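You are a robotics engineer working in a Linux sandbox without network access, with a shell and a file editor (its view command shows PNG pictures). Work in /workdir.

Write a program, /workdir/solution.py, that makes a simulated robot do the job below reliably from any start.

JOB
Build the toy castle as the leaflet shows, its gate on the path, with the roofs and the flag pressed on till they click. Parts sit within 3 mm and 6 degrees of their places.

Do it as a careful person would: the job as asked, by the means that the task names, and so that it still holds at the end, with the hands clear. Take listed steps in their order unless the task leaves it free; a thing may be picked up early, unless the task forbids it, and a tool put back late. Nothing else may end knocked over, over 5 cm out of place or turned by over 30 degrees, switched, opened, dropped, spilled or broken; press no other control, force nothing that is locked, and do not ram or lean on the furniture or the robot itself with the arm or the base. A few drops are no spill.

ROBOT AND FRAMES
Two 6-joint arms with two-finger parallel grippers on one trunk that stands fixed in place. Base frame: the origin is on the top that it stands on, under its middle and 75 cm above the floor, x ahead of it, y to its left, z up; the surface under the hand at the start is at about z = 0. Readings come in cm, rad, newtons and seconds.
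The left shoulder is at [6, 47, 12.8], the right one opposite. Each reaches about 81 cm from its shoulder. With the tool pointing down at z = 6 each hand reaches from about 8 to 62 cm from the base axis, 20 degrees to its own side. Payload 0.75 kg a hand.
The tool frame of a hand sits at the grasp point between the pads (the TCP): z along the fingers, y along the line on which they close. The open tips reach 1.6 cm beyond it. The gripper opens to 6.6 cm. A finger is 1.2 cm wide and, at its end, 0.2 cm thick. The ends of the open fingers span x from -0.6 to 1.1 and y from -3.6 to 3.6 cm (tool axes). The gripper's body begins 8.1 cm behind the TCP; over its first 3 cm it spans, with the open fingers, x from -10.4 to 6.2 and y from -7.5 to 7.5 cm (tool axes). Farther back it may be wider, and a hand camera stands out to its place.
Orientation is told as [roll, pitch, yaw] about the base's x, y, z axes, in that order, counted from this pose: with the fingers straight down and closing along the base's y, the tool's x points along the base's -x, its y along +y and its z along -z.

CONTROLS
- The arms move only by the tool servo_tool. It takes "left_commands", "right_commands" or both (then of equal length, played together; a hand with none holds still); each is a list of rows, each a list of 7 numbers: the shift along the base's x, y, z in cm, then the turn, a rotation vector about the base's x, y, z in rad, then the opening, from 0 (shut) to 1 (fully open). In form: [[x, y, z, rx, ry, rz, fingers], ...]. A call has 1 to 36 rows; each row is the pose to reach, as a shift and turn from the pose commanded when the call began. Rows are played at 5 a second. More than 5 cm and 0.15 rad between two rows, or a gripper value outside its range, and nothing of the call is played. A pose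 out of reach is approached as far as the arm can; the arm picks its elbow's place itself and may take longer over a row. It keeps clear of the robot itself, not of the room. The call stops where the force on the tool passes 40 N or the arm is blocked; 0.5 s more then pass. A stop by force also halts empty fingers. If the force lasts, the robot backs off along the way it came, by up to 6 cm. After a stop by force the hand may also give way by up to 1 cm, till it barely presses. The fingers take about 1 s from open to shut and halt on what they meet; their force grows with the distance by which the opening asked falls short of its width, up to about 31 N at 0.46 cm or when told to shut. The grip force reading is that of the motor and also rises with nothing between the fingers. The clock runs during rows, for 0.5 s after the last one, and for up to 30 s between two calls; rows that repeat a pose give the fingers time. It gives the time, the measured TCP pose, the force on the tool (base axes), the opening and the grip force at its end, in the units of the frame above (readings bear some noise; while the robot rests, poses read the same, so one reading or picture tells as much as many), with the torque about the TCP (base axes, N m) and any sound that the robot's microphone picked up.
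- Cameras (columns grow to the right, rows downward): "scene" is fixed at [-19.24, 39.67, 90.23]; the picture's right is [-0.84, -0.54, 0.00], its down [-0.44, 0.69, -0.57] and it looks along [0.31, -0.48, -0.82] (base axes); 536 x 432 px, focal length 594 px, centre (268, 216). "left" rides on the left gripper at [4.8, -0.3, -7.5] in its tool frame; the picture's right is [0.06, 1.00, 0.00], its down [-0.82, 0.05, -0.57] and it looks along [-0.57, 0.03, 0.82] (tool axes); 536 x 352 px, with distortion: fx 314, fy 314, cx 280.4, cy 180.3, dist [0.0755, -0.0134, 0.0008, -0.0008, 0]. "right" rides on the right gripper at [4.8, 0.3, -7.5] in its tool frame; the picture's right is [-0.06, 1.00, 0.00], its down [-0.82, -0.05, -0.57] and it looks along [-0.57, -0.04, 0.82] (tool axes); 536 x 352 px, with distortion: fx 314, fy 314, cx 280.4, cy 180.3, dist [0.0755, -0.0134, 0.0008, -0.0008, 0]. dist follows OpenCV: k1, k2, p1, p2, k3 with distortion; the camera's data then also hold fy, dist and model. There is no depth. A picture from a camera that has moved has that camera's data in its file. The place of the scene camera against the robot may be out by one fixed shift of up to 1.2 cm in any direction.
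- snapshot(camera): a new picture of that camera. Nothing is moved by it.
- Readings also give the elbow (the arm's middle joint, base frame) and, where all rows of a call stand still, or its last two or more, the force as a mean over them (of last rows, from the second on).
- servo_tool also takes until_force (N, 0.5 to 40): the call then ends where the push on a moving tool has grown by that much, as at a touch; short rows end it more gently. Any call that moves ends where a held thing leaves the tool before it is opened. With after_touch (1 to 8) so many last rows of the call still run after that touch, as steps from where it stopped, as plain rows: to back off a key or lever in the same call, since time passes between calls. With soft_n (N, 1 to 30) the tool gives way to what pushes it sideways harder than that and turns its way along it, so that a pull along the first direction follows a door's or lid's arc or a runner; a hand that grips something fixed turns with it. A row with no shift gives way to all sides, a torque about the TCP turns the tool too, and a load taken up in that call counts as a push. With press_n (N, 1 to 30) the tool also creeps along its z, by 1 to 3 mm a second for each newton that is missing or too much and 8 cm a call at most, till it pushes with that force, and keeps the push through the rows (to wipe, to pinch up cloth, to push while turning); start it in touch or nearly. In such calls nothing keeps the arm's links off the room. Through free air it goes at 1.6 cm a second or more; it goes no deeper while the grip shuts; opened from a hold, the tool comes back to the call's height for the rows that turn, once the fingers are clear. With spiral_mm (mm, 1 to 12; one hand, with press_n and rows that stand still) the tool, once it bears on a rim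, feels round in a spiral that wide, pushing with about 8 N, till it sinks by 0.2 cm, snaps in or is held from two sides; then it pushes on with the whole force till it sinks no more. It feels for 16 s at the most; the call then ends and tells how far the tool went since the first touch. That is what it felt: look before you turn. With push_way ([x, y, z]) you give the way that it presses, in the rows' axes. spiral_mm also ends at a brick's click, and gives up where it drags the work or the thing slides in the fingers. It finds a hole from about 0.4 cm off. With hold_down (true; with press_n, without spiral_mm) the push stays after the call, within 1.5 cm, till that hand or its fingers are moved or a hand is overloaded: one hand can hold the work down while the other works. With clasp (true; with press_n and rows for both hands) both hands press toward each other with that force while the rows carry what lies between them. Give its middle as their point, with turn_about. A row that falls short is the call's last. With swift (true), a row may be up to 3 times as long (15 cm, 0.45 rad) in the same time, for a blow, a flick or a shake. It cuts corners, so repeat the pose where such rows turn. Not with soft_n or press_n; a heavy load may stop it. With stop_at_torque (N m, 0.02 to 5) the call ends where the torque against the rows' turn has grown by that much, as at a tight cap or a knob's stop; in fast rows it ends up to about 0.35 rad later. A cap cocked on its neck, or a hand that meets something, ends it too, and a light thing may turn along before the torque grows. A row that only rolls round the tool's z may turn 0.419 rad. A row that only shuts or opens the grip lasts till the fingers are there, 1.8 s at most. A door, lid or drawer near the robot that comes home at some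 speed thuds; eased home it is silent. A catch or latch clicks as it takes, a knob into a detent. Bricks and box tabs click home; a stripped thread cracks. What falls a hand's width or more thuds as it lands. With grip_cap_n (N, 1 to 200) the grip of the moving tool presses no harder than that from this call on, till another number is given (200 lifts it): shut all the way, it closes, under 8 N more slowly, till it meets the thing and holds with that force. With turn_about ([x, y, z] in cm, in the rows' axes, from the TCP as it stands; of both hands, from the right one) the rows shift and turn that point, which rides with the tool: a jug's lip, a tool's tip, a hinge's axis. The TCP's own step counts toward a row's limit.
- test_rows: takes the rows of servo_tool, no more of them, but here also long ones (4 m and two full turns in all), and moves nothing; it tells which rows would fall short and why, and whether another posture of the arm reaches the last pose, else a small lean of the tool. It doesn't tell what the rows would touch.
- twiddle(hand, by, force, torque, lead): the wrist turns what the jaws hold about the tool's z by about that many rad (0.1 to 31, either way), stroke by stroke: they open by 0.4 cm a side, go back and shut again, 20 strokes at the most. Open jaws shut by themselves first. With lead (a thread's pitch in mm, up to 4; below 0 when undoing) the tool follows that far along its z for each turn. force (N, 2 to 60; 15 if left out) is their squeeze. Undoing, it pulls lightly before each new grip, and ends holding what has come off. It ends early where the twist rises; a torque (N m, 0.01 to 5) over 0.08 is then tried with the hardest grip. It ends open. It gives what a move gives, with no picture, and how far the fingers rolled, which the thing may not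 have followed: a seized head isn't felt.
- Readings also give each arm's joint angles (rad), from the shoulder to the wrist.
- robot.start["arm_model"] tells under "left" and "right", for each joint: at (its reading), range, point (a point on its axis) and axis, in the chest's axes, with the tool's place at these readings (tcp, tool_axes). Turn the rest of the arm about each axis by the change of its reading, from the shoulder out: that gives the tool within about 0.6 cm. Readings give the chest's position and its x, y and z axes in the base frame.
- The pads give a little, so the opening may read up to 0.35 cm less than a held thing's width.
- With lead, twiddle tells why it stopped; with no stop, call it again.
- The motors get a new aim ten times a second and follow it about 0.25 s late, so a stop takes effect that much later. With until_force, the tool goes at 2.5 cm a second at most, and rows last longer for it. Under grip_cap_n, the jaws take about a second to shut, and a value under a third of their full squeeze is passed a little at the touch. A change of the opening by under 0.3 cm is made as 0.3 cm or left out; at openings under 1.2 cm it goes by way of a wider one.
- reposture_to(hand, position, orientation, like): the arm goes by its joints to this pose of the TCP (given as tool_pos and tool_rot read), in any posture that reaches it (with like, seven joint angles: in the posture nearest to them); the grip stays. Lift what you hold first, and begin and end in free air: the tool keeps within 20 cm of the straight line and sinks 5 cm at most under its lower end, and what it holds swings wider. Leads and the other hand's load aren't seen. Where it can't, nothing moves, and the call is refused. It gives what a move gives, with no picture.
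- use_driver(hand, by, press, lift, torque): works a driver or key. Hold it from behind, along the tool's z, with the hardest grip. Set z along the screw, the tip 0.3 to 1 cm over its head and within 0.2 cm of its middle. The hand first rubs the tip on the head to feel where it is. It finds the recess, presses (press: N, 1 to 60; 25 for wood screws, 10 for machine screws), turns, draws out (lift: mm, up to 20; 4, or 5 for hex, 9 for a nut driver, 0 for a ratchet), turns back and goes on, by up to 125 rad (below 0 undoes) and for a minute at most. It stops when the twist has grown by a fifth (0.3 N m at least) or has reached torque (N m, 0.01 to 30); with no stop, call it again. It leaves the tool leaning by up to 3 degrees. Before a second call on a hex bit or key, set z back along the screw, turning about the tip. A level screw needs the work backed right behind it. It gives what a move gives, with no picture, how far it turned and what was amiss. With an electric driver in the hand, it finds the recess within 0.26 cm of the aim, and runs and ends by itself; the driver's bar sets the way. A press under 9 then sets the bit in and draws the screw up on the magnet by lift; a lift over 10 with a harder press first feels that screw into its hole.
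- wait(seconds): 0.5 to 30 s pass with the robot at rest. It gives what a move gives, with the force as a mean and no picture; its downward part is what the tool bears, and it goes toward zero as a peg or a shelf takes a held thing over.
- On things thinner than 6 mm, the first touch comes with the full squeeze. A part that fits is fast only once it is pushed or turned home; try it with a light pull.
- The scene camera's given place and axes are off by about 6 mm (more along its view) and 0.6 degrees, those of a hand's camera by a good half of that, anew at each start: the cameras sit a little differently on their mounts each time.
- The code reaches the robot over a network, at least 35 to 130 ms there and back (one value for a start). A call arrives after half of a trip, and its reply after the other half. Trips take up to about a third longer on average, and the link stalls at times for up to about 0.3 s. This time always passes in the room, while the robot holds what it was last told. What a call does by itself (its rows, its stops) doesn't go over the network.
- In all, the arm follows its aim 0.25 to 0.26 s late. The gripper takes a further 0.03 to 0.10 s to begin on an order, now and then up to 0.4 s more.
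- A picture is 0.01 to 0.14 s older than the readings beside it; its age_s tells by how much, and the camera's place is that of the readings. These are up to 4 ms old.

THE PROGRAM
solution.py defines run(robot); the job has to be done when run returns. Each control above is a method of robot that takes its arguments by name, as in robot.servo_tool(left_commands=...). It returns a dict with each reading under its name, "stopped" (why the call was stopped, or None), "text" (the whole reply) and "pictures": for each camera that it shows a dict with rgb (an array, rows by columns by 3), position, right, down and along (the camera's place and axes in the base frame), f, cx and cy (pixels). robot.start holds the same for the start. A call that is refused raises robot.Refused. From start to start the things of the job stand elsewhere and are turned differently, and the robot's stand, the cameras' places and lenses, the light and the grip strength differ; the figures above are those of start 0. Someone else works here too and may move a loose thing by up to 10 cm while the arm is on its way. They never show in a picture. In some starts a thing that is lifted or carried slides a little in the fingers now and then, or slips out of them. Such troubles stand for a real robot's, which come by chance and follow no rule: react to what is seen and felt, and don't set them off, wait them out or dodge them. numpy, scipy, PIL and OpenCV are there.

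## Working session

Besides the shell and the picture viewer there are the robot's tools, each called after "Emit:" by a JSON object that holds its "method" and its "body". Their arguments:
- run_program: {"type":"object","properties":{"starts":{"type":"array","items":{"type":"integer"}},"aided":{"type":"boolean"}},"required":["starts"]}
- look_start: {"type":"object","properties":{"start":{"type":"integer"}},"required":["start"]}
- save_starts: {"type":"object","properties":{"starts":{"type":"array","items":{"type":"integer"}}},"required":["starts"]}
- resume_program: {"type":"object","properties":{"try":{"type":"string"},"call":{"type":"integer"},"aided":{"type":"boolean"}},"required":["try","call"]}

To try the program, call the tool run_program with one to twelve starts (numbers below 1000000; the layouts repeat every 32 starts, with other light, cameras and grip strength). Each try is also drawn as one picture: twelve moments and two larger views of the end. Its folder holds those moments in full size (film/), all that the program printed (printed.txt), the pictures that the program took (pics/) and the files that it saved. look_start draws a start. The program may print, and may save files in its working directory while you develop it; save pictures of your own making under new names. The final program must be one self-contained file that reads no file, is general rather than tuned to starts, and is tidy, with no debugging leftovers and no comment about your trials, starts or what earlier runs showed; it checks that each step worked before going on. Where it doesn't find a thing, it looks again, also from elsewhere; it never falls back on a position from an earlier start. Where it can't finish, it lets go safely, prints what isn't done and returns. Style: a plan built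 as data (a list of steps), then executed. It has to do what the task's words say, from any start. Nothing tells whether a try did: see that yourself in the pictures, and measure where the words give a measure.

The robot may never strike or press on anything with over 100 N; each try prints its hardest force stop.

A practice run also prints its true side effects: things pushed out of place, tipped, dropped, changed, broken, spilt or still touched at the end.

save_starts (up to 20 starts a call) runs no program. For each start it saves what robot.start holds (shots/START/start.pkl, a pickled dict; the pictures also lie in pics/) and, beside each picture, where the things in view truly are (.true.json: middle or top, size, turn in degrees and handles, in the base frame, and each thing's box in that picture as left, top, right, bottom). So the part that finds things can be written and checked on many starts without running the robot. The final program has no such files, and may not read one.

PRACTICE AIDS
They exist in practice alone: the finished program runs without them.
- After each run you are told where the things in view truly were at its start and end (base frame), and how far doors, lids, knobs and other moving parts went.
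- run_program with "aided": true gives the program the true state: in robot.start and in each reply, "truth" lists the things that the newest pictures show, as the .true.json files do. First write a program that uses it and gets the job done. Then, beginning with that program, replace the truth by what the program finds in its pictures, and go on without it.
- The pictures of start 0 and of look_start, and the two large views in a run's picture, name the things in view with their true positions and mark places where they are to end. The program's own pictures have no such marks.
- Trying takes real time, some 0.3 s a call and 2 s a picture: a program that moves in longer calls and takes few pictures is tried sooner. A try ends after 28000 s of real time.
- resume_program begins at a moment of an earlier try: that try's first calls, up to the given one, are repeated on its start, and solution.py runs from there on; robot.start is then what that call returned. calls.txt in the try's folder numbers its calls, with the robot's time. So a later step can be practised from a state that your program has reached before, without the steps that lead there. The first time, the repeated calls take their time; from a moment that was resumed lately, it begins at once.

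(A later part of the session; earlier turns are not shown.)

```bash
cd /workdir && cat src/70_plan.py src/75_choice.py
```

```text
# ---------------------------------------------------------------- the leaflet's steps

@dataclass(eq=False)
class Step:
    """One part to be set in.

    Steps under one number of the leaflet may be taken in any order.
    place is its pose on the base. Each guide names an earlier part that takes it in, the spot of
    the new part that enters there, and how far over its place the new part then is.
    """
    number: int
    name: str
    kind: Kind
    place: np.ndarray
    guides: list
    clicks: bool = False
    slides: bool = False


def socket(bearing, height=0.5):
    """A pose over a socket of the base, facing its middle."""
    return placed(yaw=bearing * DEG) @ placed(13 / np.sqrt(3), 0, height, PI)


def side(bearing, height=1.33):
    """A pose between two sockets, its x running anticlockwise."""
    return placed(yaw=bearing * DEG) @ placed(6.5 / np.sqrt(3), 0, height, PI / 2)


def around(name, height):
    return [(name, (x, 0, 0), height) for x in (-1.5, 1.5)]


def between(first, second, heights):
    return [(first, (-4.6, 0, 0), heights[0]), (second, (4.6, 0, 0), heights[1])]


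PLAN = [
    Step(2, "tall tower", TALL_TOWER, socket(90), around("base", 0.83)),
    Step(2, "left tower", SHORT_TOWER, socket(210), around("base", 0.83)),
    Step(2, "right tower", SHORT_TOWER, socket(330), around("base", 0.83)),
    Step(3, "left wall", WALL, side(150), between("tall tower", "left tower", (9.57, 6.97)), slides=True),
    Step(3, "right wall", WALL, side(30), between("right tower", "tall tower", (6.97, 9.57)), slides=True),
    Step(4, "gate", GATE, side(270), between("left tower", "right tower", (6.97, 6.97)), slides=True),
    Step(5, "portcullis", PORTCULLIS, side(270), around("gate", 5.8), slides=True),
    Step(6, "left roof", DARK_ROOF, socket(210, 7.7), around("left tower", 0.6), clicks=True),
    Step(6, "right roof", DARK_ROOF, socket(330, 7.7), around("right tower", 0.6), clicks=True),
    Step(6, "red roof", RED_ROOF, socket(90, 10.3), around("tall tower", 0.6), clicks=True),
    Step(7, "flag", FLAG, socket(90, 14.5), [("red roof", (0, 0, 0), 0.7)], clicks=True),
]


# ---------------------------------------------------------------- choosing hands and grips

SKEWS = sorted((abs(yaw) / 10 + abs(tilt) / 6.5, yaw * DEG, tilt * DEG)
               for yaw in (0, -11, 11, -22, 22, -40, 40) for tilt in (0, -8, 8, -16, 16, -25, 25))
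HANDOVER_COST = 3.0
BACK = 4.5


def ease(room, arm, stages, widths, obstacles):
    """What it costs to take the bare hand through these stages of poses; infinite where it cannot go."""
    stages = np.array(stages)
    q = arm.joints(stages)
    spare = arm.chain.room(q).min(axis=0)
    good = (spare > 0.025) & (stages[0, :, 2, 2] < -0.1) & (np.ptp(q, axis=0).max(axis=1) < 1.2)
    free = np.where(good, 0.6, -1.0)
    for one in q:
        if good.any():
            free[good] = np.minimum(free[good], room.clear(arm, one[good], obstacles, 0.6, widths[good]))
            good = free > 0.03
    lean = np.arccos(np.clip(-stages[0, :, 2, 2], -1, 1))
    cramped = 4 * np.maximum(0.2 - spare, 0) + 3 * np.maximum(1.0 - q[..., 2].min(axis=0), 0)
    return np.where(good, lean ** 2 + cramped + 1.5 * (0.6 - free), np.inf)


def picks(room, arm, part, skews=SKEWS):
    """For each grip, what it costs to pick the part up so, and the tool's pose in the part's frame.

    Where the hand cannot stand square to a free part it stands askew, and the part turns as it is gripped.
    """
    grips, obstacles = part.kind.grips, room.obstacles(arm, [part], alone=True)
    costs, chosen = np.full(len(grips.tools), np.inf), grips.tools.copy()
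    up = part.pose[2, :3]
    for extra, yaw, tilt in skews if part.parent is None else skews[:1]:
        which = np.flatnonzero(costs > extra + grips.costs + 1)
        if extra > costs.min() + 5 or abs(yaw) > part.kind.play or not len(which):
            continue
        tools = grips.tools[which]
        spots = tools[:, :3, 3] + (tools[:, :3, :3] @ grips.spots[which, :, None])[..., 0]
        askew = np.tile(np.eye(4), (len(which), 1, 1))
        askew[:, :3, :3] = Rotation.from_rotvec(yaw * up + tilt * unit(cross(tools[:, :3, 1], up))).as_matrix()
        tools = shifted(askew @ shifted(tools, -spots), spots)
        there, spans = part.pose @ tools, grips.span(which, np.hypot(yaw, tilt))
        cost = extra + grips.costs[which] + ease(
            room, arm, [there, backed(there, BACK / 2), backed(there, BACK), shifted(there, 3 * Z)], spans, obstacles)
        better = cost < costs[which]
        if better.any():
            better[better] = clearance(hand_clouds(tools[better], spans[better]), [(part.shape.bulk, np.eye(4))], 0.3) > 0.25
        costs[which[better]], chosen[which[better]] = cost[better], tools[better]
    return costs, chosen


def puts(room, arm, part, step, seat, tools, widths):
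    """For each of these grips, what it costs to set the part in so, in which turn, and how high it is let go."""
    obstacles = room.obstacles(arm, [part], alone=True)
    top = max(height for _, _, height in step.guides) + 1.5
    costs, ways = np.full(len(tools), np.inf), [None] * len(tools)
    for short, twin in itertools.product((0.0, 1.2, 2.5, 4.0) if step.slides else (0.0,), part.kind.twins):
        which = np.flatnonzero(costs > 1.5 * short + 1)
        there = shifted(seat @ twin, short * Z) @ tools[which]
        stages = [there, backed(there, BACK / 2), backed(there, BACK)]
        stages += [shifted(there, (top - short) * share * Z) for share in (0.3, 0.6, 1.0)]
        cost = 1.5 * short + (short > 0) + 2 * ease(room, arm, stages, np.minimum(widths[which] + 1.2, WIDEST), obstacles)
        for k in np.flatnonzero(cost < costs[which]):
            costs[which[k]], ways[which[k]] = cost[k], (twin, short)
    return costs, ways


def hands_apart(grip, width, grips, which):
    """How far a second hand at these grips stays from one that holds the part, as the one comes and the other goes."""
    tools, apart = grips.tools[which], np.zeros(len(which))
    good = tools[:, :3, 2] @ grip[:3, 2] < 0.7
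    apart[good] = 1.0
    for coming, going in ((0, 0), (2, 0), (BACK, 0), (0, 2), (0, BACK)):
        if good.any():
            giver = [(solid, backed(grip, going) @ T) for solid, T in gripper(min(width + 1.2, WIDEST))]
            giver += [(solid, grip @ T) for solid, T in gripper(width)[:2]]
            movers = hand_clouds(backed(tools[good], coming), grips.span(which[good]) - 0.5)
            apart[good] = np.minimum(apart[good], clearance(movers, giver, 1.0))
            good = apart > 0.3
    return apart


def meeting(room, giver, grip, other_grip, part):
    """A pose of the part in the air at which both hands have their grips, or None."""
    taker, count = room.other(giver), 6000
    poses = np.tile(np.eye(4), (count, 1, 1))
    poses[:, :3, :3] = Rotation.from_quat(room.random.normal(size=(count, 4))).as_matrix()
    poses[:, :3, 3] = room.random.uniform((16, -22, 12), (40, 22, 28), (count, 3))
    costs, joints = 0.03 * poses[:, 2, 3], []
    for arm, tool, back in ((giver, grip, BACK), (taker, other_grip, 2 * BACK)):
        q = arm.joints(np.array([poses @ tool, poses @ backed(tool, back)]))
        spare = np.where(np.ptp(q, axis=0).max(axis=1) < 1.0, arm.chain.room(q).min(axis=0), -1.0)
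        costs += np.where(spare > 0.06, 4 * np.maximum(0.3 - spare, 0) + 0.3 * np.abs(q[0, :, 3]), np.inf)
        joints.append(q)
    costs += 0.05 * np.maximum(16 - np.linalg.norm(poses[:, :2, 3] - room.base.pose[:2, 3], axis=1), 0)
    around_them = room.obstacles(giver, [part], alone=True)
    for k in np.argsort(costs)[:min(25, np.isfinite(costs).sum())]:
        links = giver.solids(joints[0][0, k])[:3]
        if (clearance([(part.shape.cloud, poses[k:k + 1])], around_them, 3.0)[0] >= 3.0
                and room.clear(giver, joints[0][:, k], around_them, 3.0, WIDEST).min() >= 3.0
                and room.clear(taker, joints[1][:, k], around_them + links, 3.0, WIDEST).min() >= 3.0):
            return poses[k]
    return None


def handover(room, giver, part, grip, width, wanted):
    """The cheapest way to pass the part on: its cost, the other hand's grip and where they meet.

    wanted tells what each grip of the other hand is going to cost from then on.
    """
    grips, which = part.kind.grips, np.flatnonzero(np.isfinite(wanted))
    apart = hands_apart(grip, width, grips, which)
    costs = np.where(apart > 0.3, HANDOVER_COST + wanted[which] + 2 * (1 - apart), np.inf)
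    for k in np.argsort(costs)[:min(6, np.isfinite(costs).sum())]:
        T = meeting(room, giver, grip, grips.tools[which[k]], part)
        if T is not None:
            return costs[k], which[k], T
    return np.inf, None, None


def resting_places(room, arm, part):
    """Poses on free spots of the table in which the hand can leave the part that it holds, with their costs."""
    kind, obstacles, count = part.kind, room.obstacles(arm, alone=True), 6000
    points = room.floor(2.0)
    points = room.random.choice(points[room.usable_floor(points) & (np.hypot(points[..., 0] - 28, points[..., 1] / 2) < 22)], count)
    rests = [(way, some[0] @ A @ B) for way, some in enumerate(kind.rests) for A in kind.alike for B in kind.twins
             if abs(apply(some[0] @ A @ B, kind.shape.solid.corners)[:, 2].min()) < 0.05 and (way or A[2, 2] > 0)]
    drawn = room.random.integers(len(rests), size=count)
    poses = shifted(spin("z", room.random.uniform(-PI, PI, count)) @ np.array([T for _, T in rests])[drawn], points)
    tools = poses @ inv(part.local)
    which = np.flatnonzero((arm.chain.room(arm.joints(tools)) > 0.1) & (tools[:, 2, 2] < -0.1))
    if len(which):
        which = which[clearance([(kind.shape.cloud, poses[which])], obstacles[1:], 3.5) >= 3.5][:300]
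    if not len(which):
        return []
    stages = [shifted(tools[which], 0.3 * Z), backed(tools[which], BACK), shifted(tools[which], 3 * Z)]
    costs = 2 * ease(room, arm, stages, np.full(len(which), min(arm.width + 1.3, WIDEST)), obstacles)
    costs += 2.0 * np.array([way for way, _ in rests])[drawn[which]] + 0.04 * np.abs(points[which, 1])
    return [(costs[k], poses[which[k]]) for k in np.argsort(costs)[:np.isfinite(costs).sum()]]


class Choice:
    """Knows for one part which grips of which hand lead to its seat, at once or by way of the other hand."""

    def __init__(self, room, part, step, seat):
        self.room, self.part, self.grips = room, part, part.kind.grips
        self.direct = {arm: self.grips.costs + puts(room, arm, part, step, seat, self.grips.tools, self.grips.widths)[0]
                       for arm in room.arms}

    @cached_property
    def roundabout(self):
        """What each grip costs if the part is passed on once more from it."""
        everyone, costs = np.arange(len(self.grips.tools)), {}
        for arm in self.room.arms:
            then = self.direct[self.room.other(arm)]
            costs[arm] = np.full(len(everyone), np.inf)
            for k in np.argsort(then)[:min(5, np.isfinite(then).sum())]:
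                apart = hands_apart(self.grips.tools[k], self.grips.widths[k], self.grips, everyone)
                cost = then[k] + HANDOVER_COST + self.grips.costs + 2 * (1 - apart)
                costs[arm] = np.minimum(costs[arm], np.where(apart > 0.5, cost, np.inf))
        return costs

    def pass_on(self, arm, grip, width, twice):
        wanted = self.roundabout if twice else self.direct
        return handover(self.room, arm, self.part, grip, width, wanted[self.room.other(arm)])

    def outlook(self, T):
        """Roughly what it would cost to take the part to its seat if it rested at this pose."""
        trial, things = Thing(self.part.kind, T), self.room.things
        self.room.things = self.room.but(self.part)
        costs = [picks(self.room, arm, trial, SKEWS[:1])[0] + np.minimum(self.direct[arm], self.roundabout[arm]) for arm in self.room.arms]
        self.room.things = things
        return np.min(costs)

    def pick(self, shunned=()):
        """The best start: its cost, the arm, the grip's number and the tool's pose in the part's frame."""
        starts, best = [], (np.inf, None, None, None)
        for arm in self.room.arms:
            costs, tools = picks(self.room, arm, self.part)
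            starts += [(costs[k] + 1.5 * shunned.count((arm, k)), arm, k, tools[k]) for k in np.flatnonzero(np.isfinite(costs))]
        starts.sort(key=lambda start: start[0])
        for cost, arm, k, tool in starts:
            best = min(best, (cost + self.direct[arm][k], arm, k, tool), key=lambda start: start[0])
        for twice in (False, True):
            if starts and starts[0][0] + (1 + twice) * (HANDOVER_COST + 0.5) < best[0]:
                likely = [] if twice else sorted(starts, key=lambda start: start[0] + self.roundabout[start[1]][start[2]])
                for cost, arm, k, tool in likely[:8] + starts[:8]:
                    if cost + (1 + twice) * (HANDOVER_COST + 0.5) < best[0]:
                        cost += self.pass_on(arm, self.grips.tools[k], self.grips.widths[k], twice)[0]
                        best = min(best, (cost, arm, k, tool), key=lambda start: start[0])
        if best[0] == np.inf and starts and any(np.isfinite(costs).any() for costs in self.direct.values()):
            return (starts[0][0] + 10 * HANDOVER_COST, *starts[0][1:])
        return best
```

```bash
cd /workdir && cat src/80_builder.py src/90_run.py
```

```text
# ---------------------------------------------------------------- building

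PLACES = {"base": np.eye(4), **{step.name: step.place for step in PLAN}}
LOOKOUTS = ((4, 10), (3, 12), (2, 8), (4, 14), (0, 10), (0, 14), (0, 7), (0, BACK))
SEEN = 0.4


def in_grip(part):
    """How well a part's pose in the fingers is known."""
    return trust((0.3, 0.06, 0.3), (0.025, 0.1, 0.025), part.local)


def refind(views, thing, things, poses, shifts, weigh):
    """Lays a thing on its edges, from where it is thought to be or from where its colour suits best."""
    found = seek(views, thing.shape, poses, shifts, [other for other in things if other is not thing], 0.06)
    fit_from([{thing: T} for _, T in found[:2]], views, [thing], lambda: {thing: weigh(thing)}, things, WIDE_FIT[1:])


def follow_slip(views, part, things):
    """Finds a held part anew if it has slid or turned between the fingers."""
    hand = part.parent.pose
    poses = [turned_about(part.pose, apply(hand, PAD + Z), angle * hand[:3, 1]) for angle in np.arange(-7, 8) * 0.08]
    refind(views, part, things, poses, lattice(1.6, 0.12) @ hand[:3, [0, 2, 1]].T, in_grip)


class Builder:
    """Takes the parts and sets them in."""

    def __init__(self, finder):
        self.finder, self.room = finder, finder.room
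        self.built, self.fast = {"base": self.room.base}, []
        self.failed_grips, self.scene = [], self.room.base.pose[:3, 3]

    def open_steps(self):
        return [step for step in PLAN if step.name not in self.built]

    def seat(self, step):
        """Where a part has to go, as the parts that take it in stand now."""
        nominal = self.room.base.pose @ step.place
        spots = np.array([spot + height * Z for _, spot, height in step.guides])
        found = np.array([apply(inv(nominal) @ self.built[name].pose @ inv(PLACES[name]) @ step.place, spot)
                          for (name, _, _), spot in zip(step.guides, spots)])
        a, b = (points[:, :2] - points[:, :2].mean(axis=0) for points in (spots, found))
        turn = placed(yaw=np.arctan2((a[:, 0] * b[:, 1] - a[:, 1] * b[:, 0]).sum(), (a * b).sum() + 1e-6))
        return nominal @ shifted(turn, (found - apply(turn, spots)).mean(axis=0) * (1, 1, 0))

    # -- taking

    def spot(self, arm, part, views, reach):
        """Finds a part, and the things next to it, as they stand to this arm's hand."""
        room, giver, before = self.room, self.room.other(arm), part.pose
        views.insert(0, room.look(arm))
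        if giver.held is part:
            (_, T), = seek(views[:1], part.shape, [before], lattice(reach, 0.12) @ views[0].camera.pose[:3, :3].T, [], 0.06)
            giver.hand.local = T @ inv(before) @ giver.hand.local
            loose = {giver.hand: trust(0.4, 0.02)}
            fit([(views[0], part)], loose, room.things, WIDE_FIT[1:4])
            follow_slip([views[0], views[-1]], part, room.things)
            fit([(views[0], part), (views[-1], part)], {**loose, part: in_grip(part)}, room.things)
        else:
            for thing in room.things:
                near = thing.shape.bulk.distance(apply(inv(thing.pose), before[None, :3, 3]))[0] < 9 and reach > 1
                if thing is part.parent or near and thing.parent is None and thing.kind not in (LEAFLET, part.kind):
                    refind(views[:1], thing, room.things, [thing.pose], lattice(reach, 0.2),
                           lambda one: resting(one, 0.2, 0.1, 0.005))
            tilt = 0.05 if part.kind is FLAG else 0.02
            refind(views[:1], part, room.things, [part.pose], lattice(reach, 0.12), lambda one: resting(one, 0.3, 0.2, tilt))
        found = edge_share(views[:1], [part], room.things)
        SHOW("spot", views[:1], [part], room, round(found, 2), round(merit(views[:1], part, room.things), 2), six(inv(before) @ part.pose))  #DEV
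        if found < SEEN or part.parent is None and merit(views[:1], part, room.things) < FAIR:
            part.put(before, part.parent)
            raise Trouble(f"the {part.kind.name} is not where it was")

    def face(self, arm, part, tool):
        """Goes to where the hand has a part in view, some way back from its grip."""
        room = self.room
        if arm.opening < 1:
            arm.jaws(WIDEST)
        poses = np.array([part.pose @ tool @ pose((aside, 0, -back)) for aside, back in LOOKOUTS])
        obstacles = room.obstacles(arm, alone=not room.other(arm).held)
        for margin in (MARGIN, 0.3):
            q, good = room.usable(arm, poses, obstacles, margin)
            if good.any():
                return room.travel(arm, q[good][0])
        raise Trouble(f"no way to look at the {part.kind.name}")

    def grip(self, arm, part, k, tool):
        """Closes in on a part, looking twice on the way, and shuts the fingers on it."""
        grips, giver = part.kind.grips, self.room.other(arm)
        span = grips.span(k, gap(tool, grips.tools[k])[1])
        self.face(arm, part, tool)
        views = [self.room.look(giver)] if giver.held is part else []
        self.spot(arm, part, views, 1.5)
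        if part.parent is None and part.kind in (TALL_TOWER, SHORT_TOWER):
            before = part.local
            turn_right(views, part, self.room.things)
            if gap(before, part.local)[1] > 0.1:
                raise Trouble(f"the {part.kind.name} is turned otherwise than it seemed")
        way_out = backed(part.pose @ tool, BACK + 0.5)
        try:
            arm.slide(shifted(backed(part.pose @ tool, BACK), 0.3 * Z), 3.0)
            arm.slide(shifted(backed(part.pose @ tool, 3.0), 0.3 * Z))
            self.spot(arm, part, views, 0.8)
            there = part.pose @ tool
            arm.jaws(span)
            arm.advance(shifted(there, 0.3 * Z), grips.spots[k], 0.6, there[:3, 2], within=0.2)
            if not arm.advance(there, grips.spots[k], 0.2, within=0.1, firm=5):
                arm.slide(shifted(arm.hand.pose, 0.08 * Z))
            off = inv(there) @ arm.hand.pose
            if np.linalg.norm(off[:3, 3]) > 0.7:
                raise Trouble(f"the fingers do not get round the {part.kind.name}")
            arm.jaws(0.0)
            print("   gripped", arm.width, grips.widths[k], six(off), arm.reply[arm.side + "_grasp_force"])  #DEV
            if not max(grips.widths[k] - 0.4, 0.06) < arm.width < grips.widths[k] + 0.3:
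                raise Trouble(f"the grip on the {part.kind.name} failed")
        except Trouble:
            arm.jaws(max(span, arm.width + 0.5))
            arm.slide(way_out)
            raise
        arm.held, arm.held_width = part, arm.width
        part.parent, part.local = arm.hand, inv(grips.tools[k] @ pose(off[:3, 3] * (1, 0, 1)))

    def check_hold(self, arm):
        if arm.lost_hold():
            raise Trouble(f"the {arm.held.kind.name} slipped out of the fingers")

    def take(self, steps):
        """Picks up the part for that one of these steps which is easiest."""
        room, best = self.room, (np.inf,)
        for step, part in ((step, part) for step in steps for part in room.all_of(step.kind)):
            if best[0] > 5 and part not in self.built.values():
                shunned = [(arm, k) for kind, arm, k in self.failed_grips if kind is part.kind]
                best = min(best, (*Choice(room, part, step, self.seat(step)).pick(shunned), step, part), key=lambda entry: entry[0])
        if best[0] == np.inf:
            raise Trouble(f"there is no part for the {steps[0].name}, or no grip leads to its place")
        cost, arm, k, tool, step, part = best
        print("=====", step.name, "pick", arm.side, round(cost, 1), six(tool))  #DEV
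        self.pick_up(arm, part, k, tool)
        return arm, step

    def pick_up(self, arm, part, k, tool):
        self.scene = part.pose[:3, 3]
        self.room.park(self.room.other(arm))
        try:
            self.grip(arm, part, k, tool)
        except Trouble:
            self.failed_grips.append((part.kind, arm, k))
            self.room.forget(part)
            raise
        self.lift(arm)

    @contextmanager
    def foreseeing(self, step):
        """Lets the room look as it will at the latest when this step's turn comes."""
        room, things = self.room, self.room.things
        before = [other for other in self.open_steps() if other.number <= step.number and other is not step]
        gone = {other.kind for other in before if other.number < step.number}
        room.things = [thing for thing in things if thing.kind not in gone or thing in self.built.values()]
        room.things += [Thing(other.kind, other.place, room.base) for other in before]
        try:
            yield
        finally:
            room.things = things

    def clear_site(self, number):
        """Moves the parts of later steps away that could hardly be picked up any more when the castle has grown."""
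        room = self.room
        for step in {step.kind: step for step in self.open_steps() if step.number > number}.values():
            for part in room.all_of(step.kind):
                if part.parent is None and gap(part.pose, room.base.pose)[0] < 28:
                    with self.foreseeing(step):
                        later = min(picks(room, arm, part)[0].min() for arm in room.arms)
                    if later > 5:
                        starts = [(arm, *picks(room, arm, part)) for arm in room.arms]
                        arm, costs, tools = min(starts, key=lambda start: start[1].min())
                        if costs.min() < later - 2:
                            print("===== clearing", part.kind.name, arm.side, costs.min(), later)  #DEV
                            self.pick_up(arm, part, costs.argmin(), tools[costs.argmin()])
                            self.put_down(arm)

    def lift(self, arm):
        """Lifts the held part straight up, by 3 cm or until it is free of what is round it."""
        heights = np.arange(3, 13.0)
        poses = np.array([shifted(arm.held.pose, height * Z) for height in heights])
        free = clearance([(arm.held.shape.cloud, poses)], self.room.obstacles(arm, alone=True), 0.6) >= 0.6
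        arm.slide(shifted(arm.hand.pose, heights[free.argmax()] * Z))
        self.check_hold(arm)

    def pass_on(self, giver, k, T):
        """Hands the part over to the other hand."""
        room, taker, part = self.room, self.room.other(giver), giver.held
        room.travel(giver, giver.joints(T @ inv(part.local)))
        self.check_hold(giver)
        self.grip(taker, part, k, part.kind.grips.tools[k])
        self.let_go(giver)
        self.check_hold(taker)
        return taker

    def let_go(self, arm):
        arm.held, arm.clicked = None, False
        arm.send([arm.idle_aim()])
        arm.jaws(arm.width + 1.3)
        arm.slide(backed(arm.hand.pose, BACK))

    def put_down(self, arm):
        """Lays the held part on a free spot of the table, from which it is easy to take to its seat."""
        room, part = self.room, arm.held
        places = resting_places(room, arm, part)[:24]
        if not places:
            raise Trouble(f"there is no place to lay the {part.kind.name} down")
        step = next(step for step in self.open_steps() if step.kind is part.kind)
        with self.foreseeing(step):
            choice = Choice(room, part, step, room.base.pose @ step.place)
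            _, T = min(places, key=lambda place: place[0] + min(choice.outlook(place[1]), 30))
        print("  put down", six(T))  #DEV
        self.scene, tool = T[:3, 3], T @ inv(part.local)
        room.travel(arm, arm.joints(shifted(tool, 3 * Z)))
        self.check_hold(arm)
        arm.advance(shifted(tool, -1.5 * Z), PAD, 0.4, firm=4)
        part.put(T)
        self.let_go(arm)

    # -- setting in

    def lookout(self, arm, step):
        """Takes the other hand to where it sees best how the held part stands to its guides."""
        room, part, other = self.room, arm.held, self.room.other(arm)
        guides = [self.built[name] for name, _, _ in step.guides]
        spots = [apply(self.seat(step), spot + height * Z) for _, spot, height in step.guides]
        known = {**{guide: trust(0.05, 0.01) for guide in guides}, part: 16 * in_grip(part), room.base: trust(0.08, 0.002)}
        rows = np.vstack([(motion(part, point, list(known)) - motion(guide, point, list(known))) * [[1], [1], [0.3]]
                          for guide, point in zip(guides, spots)])
        if other.opening < 1:
            other.jaws(WIDEST)
        for near, far, lean in ((16, 27, 1.2), (20, 38, 1.4), (25, 50, 1.5)):
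            poses = room.gazes(other, np.mean(spots, axis=0), near, far, lean, 900)
            for q in room.best_gazes(other, poses, list(known), known, rows)[:3]:
                path = room.route(other, q)
                if path is not None and other.follow(path):
                    return
        raise Trouble("no place to watch from")

    def watch(self, arm, step):
        """Finds, with both cameras, how the held part stands to the parts that take it in."""
        room, part, castle = self.room, arm.held, list(self.built.values())
        guides = [guide for guide in {self.built[name] for name, _, _ in step.guides} if guide is not room.base]
        views = [room.look(room.other(arm)), room.look(arm)]
        before = inv(self.seat(step)) @ part.pose  #DEV
        loose = {room.base: trust(0.3, 0.008), views[0].hand: trust(0.3, 0.01)}
        fit(list(itertools.product(views, castle)), loose, room.things, WIDE_FIT)
        follow_slip(views, part, room.things)
        planes = (np.eye(3), views[0].camera.pose[:3, :3])
        seen = [seek(views[:1], part.shape, [part.pose], lattice(1.8, 0.12) @ plane.T, castle, 0.06)[0][1] for plane in planes]
        starts = [{node: part.pose @ inv(T) @ node.pose for node in loose} for T in seen if gap(T, part.pose)[0] > 0.2]
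        fit_from(starts, views, castle + [part], lambda: loose, room.things, WIDE_FIT)
        loose.update({guide: trust((0.06, 0.06, 0.03), (0.004, 0.004, 0.03)) for guide in guides})
        fit(list(itertools.product(views, castle + [part])), {**loose, part: in_grip(part)}, room.things)
        shares = [edge_share(views, some, room.things) for some in ([part], castle, guides or castle)]
        SHOW("watch", views, [part] + castle, room, np.round(shares, 2), six(inv(self.seat(step)) @ part.pose @ inv(before)))  #DEV
        if min(shares) < SEEN:
            raise Trouble(f"the {step.name} and its place are not seen as expected")

    def set_in(self, arm, step, twin, short):
        """Lowers the held part into its place; short tells how far it is to slide down by itself.

        Tells whether it did so; it does not if the part has slid far in the fingers.
        """
        room, part, planned = self.room, arm.held, arm.held.local
        rims = sorted({height for _, _, height in step.guides}, reverse=True)

        def tool_at(height):
            return shifted(self.seat(step) @ twin, aside + height * Z) @ inv(part.local)

        def spot_at(rim):
            spots = [spot for _, spot, height in step.guides if height == rim]
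            return apply(part.local @ inv(twin), np.mean(spots, axis=0))

        def height():
            return arm.short_of(tool_at(0), spot_at(rims[-1]))[0]

        def enter(rim):
            arm.advance(tool_at(rim + 0.6), spot_at(rim), 0.5)
            return arm.advance(tool_at(max(rim - 0.45, 0.45)), spot_at(rim), 0.12, within=0.06, firm=10)

        def sink():
            arm.advance(tool_at(short + 0.3), spot_at(rims[-1]), 0.6)
            if not short:
                arm.advance(tool_at(-1.5), spot_at(rims[-1]), 0.2, firm=6)
            print("   sunk", round(height() - short, 2), arm.clicked)  #DEV
            return height() < short + 0.45

        self.scene, arm.clicked, aside = self.seat(step)[:3, 3], False, np.zeros(3)
        room.travel(arm, arm.joints(tool_at(rims[0] + 2.6)))
        for attempt in range(7):
            self.check_hold(arm)
            if attempt % 2 == 0:
                self.lookout(arm, step)
            self.watch(arm, step)
            if np.any(np.greater(gap(inv(planned), inv(part.local)), (0.6, 0.12))):
                return False
            arm.slide(tool_at(rims[0] + 1.2))
            if all(enter(rim) for rim in rims) and sink() or arm.clicked:
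                break
            print("   blocked at", round(height(), 2))  #DEV
            self.check_hold(arm)
            arm.send([arm.idle_aim()])
            arm.slide(shifted(arm.hand.pose, (rims[0] + 1.8 - height()) * Z))
            aside = 0.07 * (attempt % 2) * unit(room.random.normal(size=3) * (1, 1, 0))
        else:
            raise Trouble(f"the {step.name} does not go in")
        self.check_hold(arm)
        self.built[step.name], arm.held = part, None
        grip, spot = tool_at(0), spot_at(rims[-1])
        part.put(self.seat(step), room.base)
        if step.clicks and (arm.press(spot) or part.kind is not FLAG and self.press_slopes(arm, grip)):
            self.fast.append(step.name)
        self.let_go(arm)
        self.inspect([step], [room.look(room.other(arm)), room.look(arm)])
        return True

    def press_slopes(self, arm, grip):
        """Presses a roof home with the fingertips on two of its slopes, starting from the grip on its rim."""
        arm.send([arm.idle_aim()])
        arm.jaws(WIDEST)
        arm.slide(shifted(grip, 3.2 * Z))
        arm.jaws(3.4)
        arm.advance(grip, PAD + TIP * Z, 0.2, within=0.1, firm=5)
        clicked = arm.press(PAD + TIP * Z, 33.0)
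        arm.slide(shifted(arm.hand.pose, 0.5 * Z))
        return clicked

    def misplaced(self, steps, views):
        """Measures how the parts of these steps sit, and gives the steps whose parts are out of place."""
        room, pairs = self.room, list(itertools.product(views, self.built.values()))
        hands = {view.hand: trust(0.3, 0.01) for view in views}
        parts, wrong = [self.built[step.name] for step in steps], []
        fit(pairs, hands, room.things, WIDE_FIT)
        fit(pairs, {**hands, **{part: trust(0.3, 0.05) for part in parts}}, room.things, WIDE_FIT[1:])
        for step, part in zip(steps, parts):
            middle = pose(part.shape.solid.middle)
            shift, turn = gap(step.place @ middle, part.local @ middle)
            SHOW("seated", views if len(steps) == 1 else views[:0], [part, room.base], room, step.name, round(edge_share(views, [part], room.things), 2), round(shift, 2), six(inv(step.place) @ part.local))  #DEV
            if shift > 0.28 or turn > 5 * DEG or edge_share(views, [part], room.things) < SEEN:
                wrong.append(step)
        return wrong

    def inspect(self, steps, views=()):
        """Checks the parts of these steps; one that is out of place or has not clicked is to be set in again."""
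        room, wrong = self.room, self.misplaced(steps, views) if views else steps
        if wrong:
            points = np.array([apply(self.seat(step), step.kind.shape.solid.middle) for step in wrong])
            views = self.finder.look_round(points)
            wrong = self.misplaced(wrong, views) if views else []
        for step in steps:
            if step.name not in self.fast and (step.clicks or step in wrong):
                part = self.built.pop(step.name)
                if step in wrong and edge_share(views, [part], room.things) < SEEN:
                    room.forget(part)
                raise Trouble(f"the {step.name} does not sit right")

    def bring(self, arm, step):
        """Brings the held part to its place, by way of the other hand or of the table if that is easier."""
        part = arm.held
        for _ in range(5):
            grip, seat = inv(part.local), self.seat(step)
            (cost,), (way,) = puts(self.room, arm, part, step, seat, grip[None], np.array([arm.width]))
            if cost > HANDOVER_COST + 2:
                choice = Choice(self.room, part, step, seat)
                further, k, T = choice.pass_on(arm, grip, arm.width, False)
                if min(cost, further) == np.inf:
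                    further, k, T = choice.pass_on(arm, grip, arm.width, True)
                if further < cost:
                    print("  handover", round(further, 1), six(part.kind.grips.tools[k]), six(T))  #DEV
                    arm = self.pass_on(arm, k, T)
                    continue
            print("  put", round(cost, 1), way and way[1])  #DEV
            if way is None:
                break
            if self.set_in(arm, step, *way):
                return
        self.put_down(arm)
        raise Trouble(f"the {step.name} has to be gripped anew")

    def go_on(self):
        """Does one more step of the leaflet, or checks the whole castle; tells whether it is finished."""
        steps = self.open_steps()
        steps = [step for step in steps if step.number == steps[0].number]
        holder = next((arm for arm in self.room.arms if arm.held), None)
        if holder:
            step = next((step for step in steps if step.kind is holder.held.kind), None)
            self.bring(holder, step) if step else self.put_down(holder)
        elif steps:
            self.clear_site(steps[0].number)
            self.bring(*self.take(steps))
        else:
            self.inspect(PLAN)
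        return not steps

    def recover(self, afresh):
        """Takes the hands up and looks at what has happened; afresh, a held part is laid down first."""
        room = self.room
        for arm in room.arms:
            if arm.held:
                arm.jaws(0.0)
            if arm.lost_hold():
                self.scene = arm.hand.pose[:3, 3]
                room.forget(arm.held)
                arm.held = None
            with suppress(Trouble):
                if arm.held:
                    self.put_down(arm) if afresh else self.lift(arm)
                else:
                    arm.jaws(WIDEST)
        self.finder.review(self.scene)


def attempt(robot, action, *arguments):
    """Gives what the action gives, or None if it runs into trouble."""
    try:
        return action(*arguments)
    except (Trouble, robot.Refused) as trouble:
        print("Setback:", trouble)
        return None


def build(robot, builder):
    """Works through the plan; after each setback it looks again and goes on from what it finds."""
    setbacks, most_built = 0, 0
    while setbacks < 9:
        KEEP(builder)  #DEV
        finished = attempt(robot, builder.go_on)
        if finished:
            return
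        if len(builder.built) > most_built:
            setbacks, most_built = 0, len(builder.built)
        if finished is None:
            setbacks += 1
            attempt(robot, builder.recover, setbacks % 4 == 0)


def run(robot):
    room = Room(robot)
    finder, built = Finder(room), {}
    if attempt(robot, finder.survey) or attempt(robot, finder.survey):
        builder = Builder(finder)
        build(robot, builder)
        built = builder.built
        for arm in room.arms:
            if arm.held:
                attempt(robot, builder.put_down, arm)
    for arm in room.arms:
        attempt(robot, room.park, arm)
    missing = [step.name for step in PLAN if step.name not in built]
    print("Not done: " + ", ".join(missing) if missing else "The castle is built.")
```

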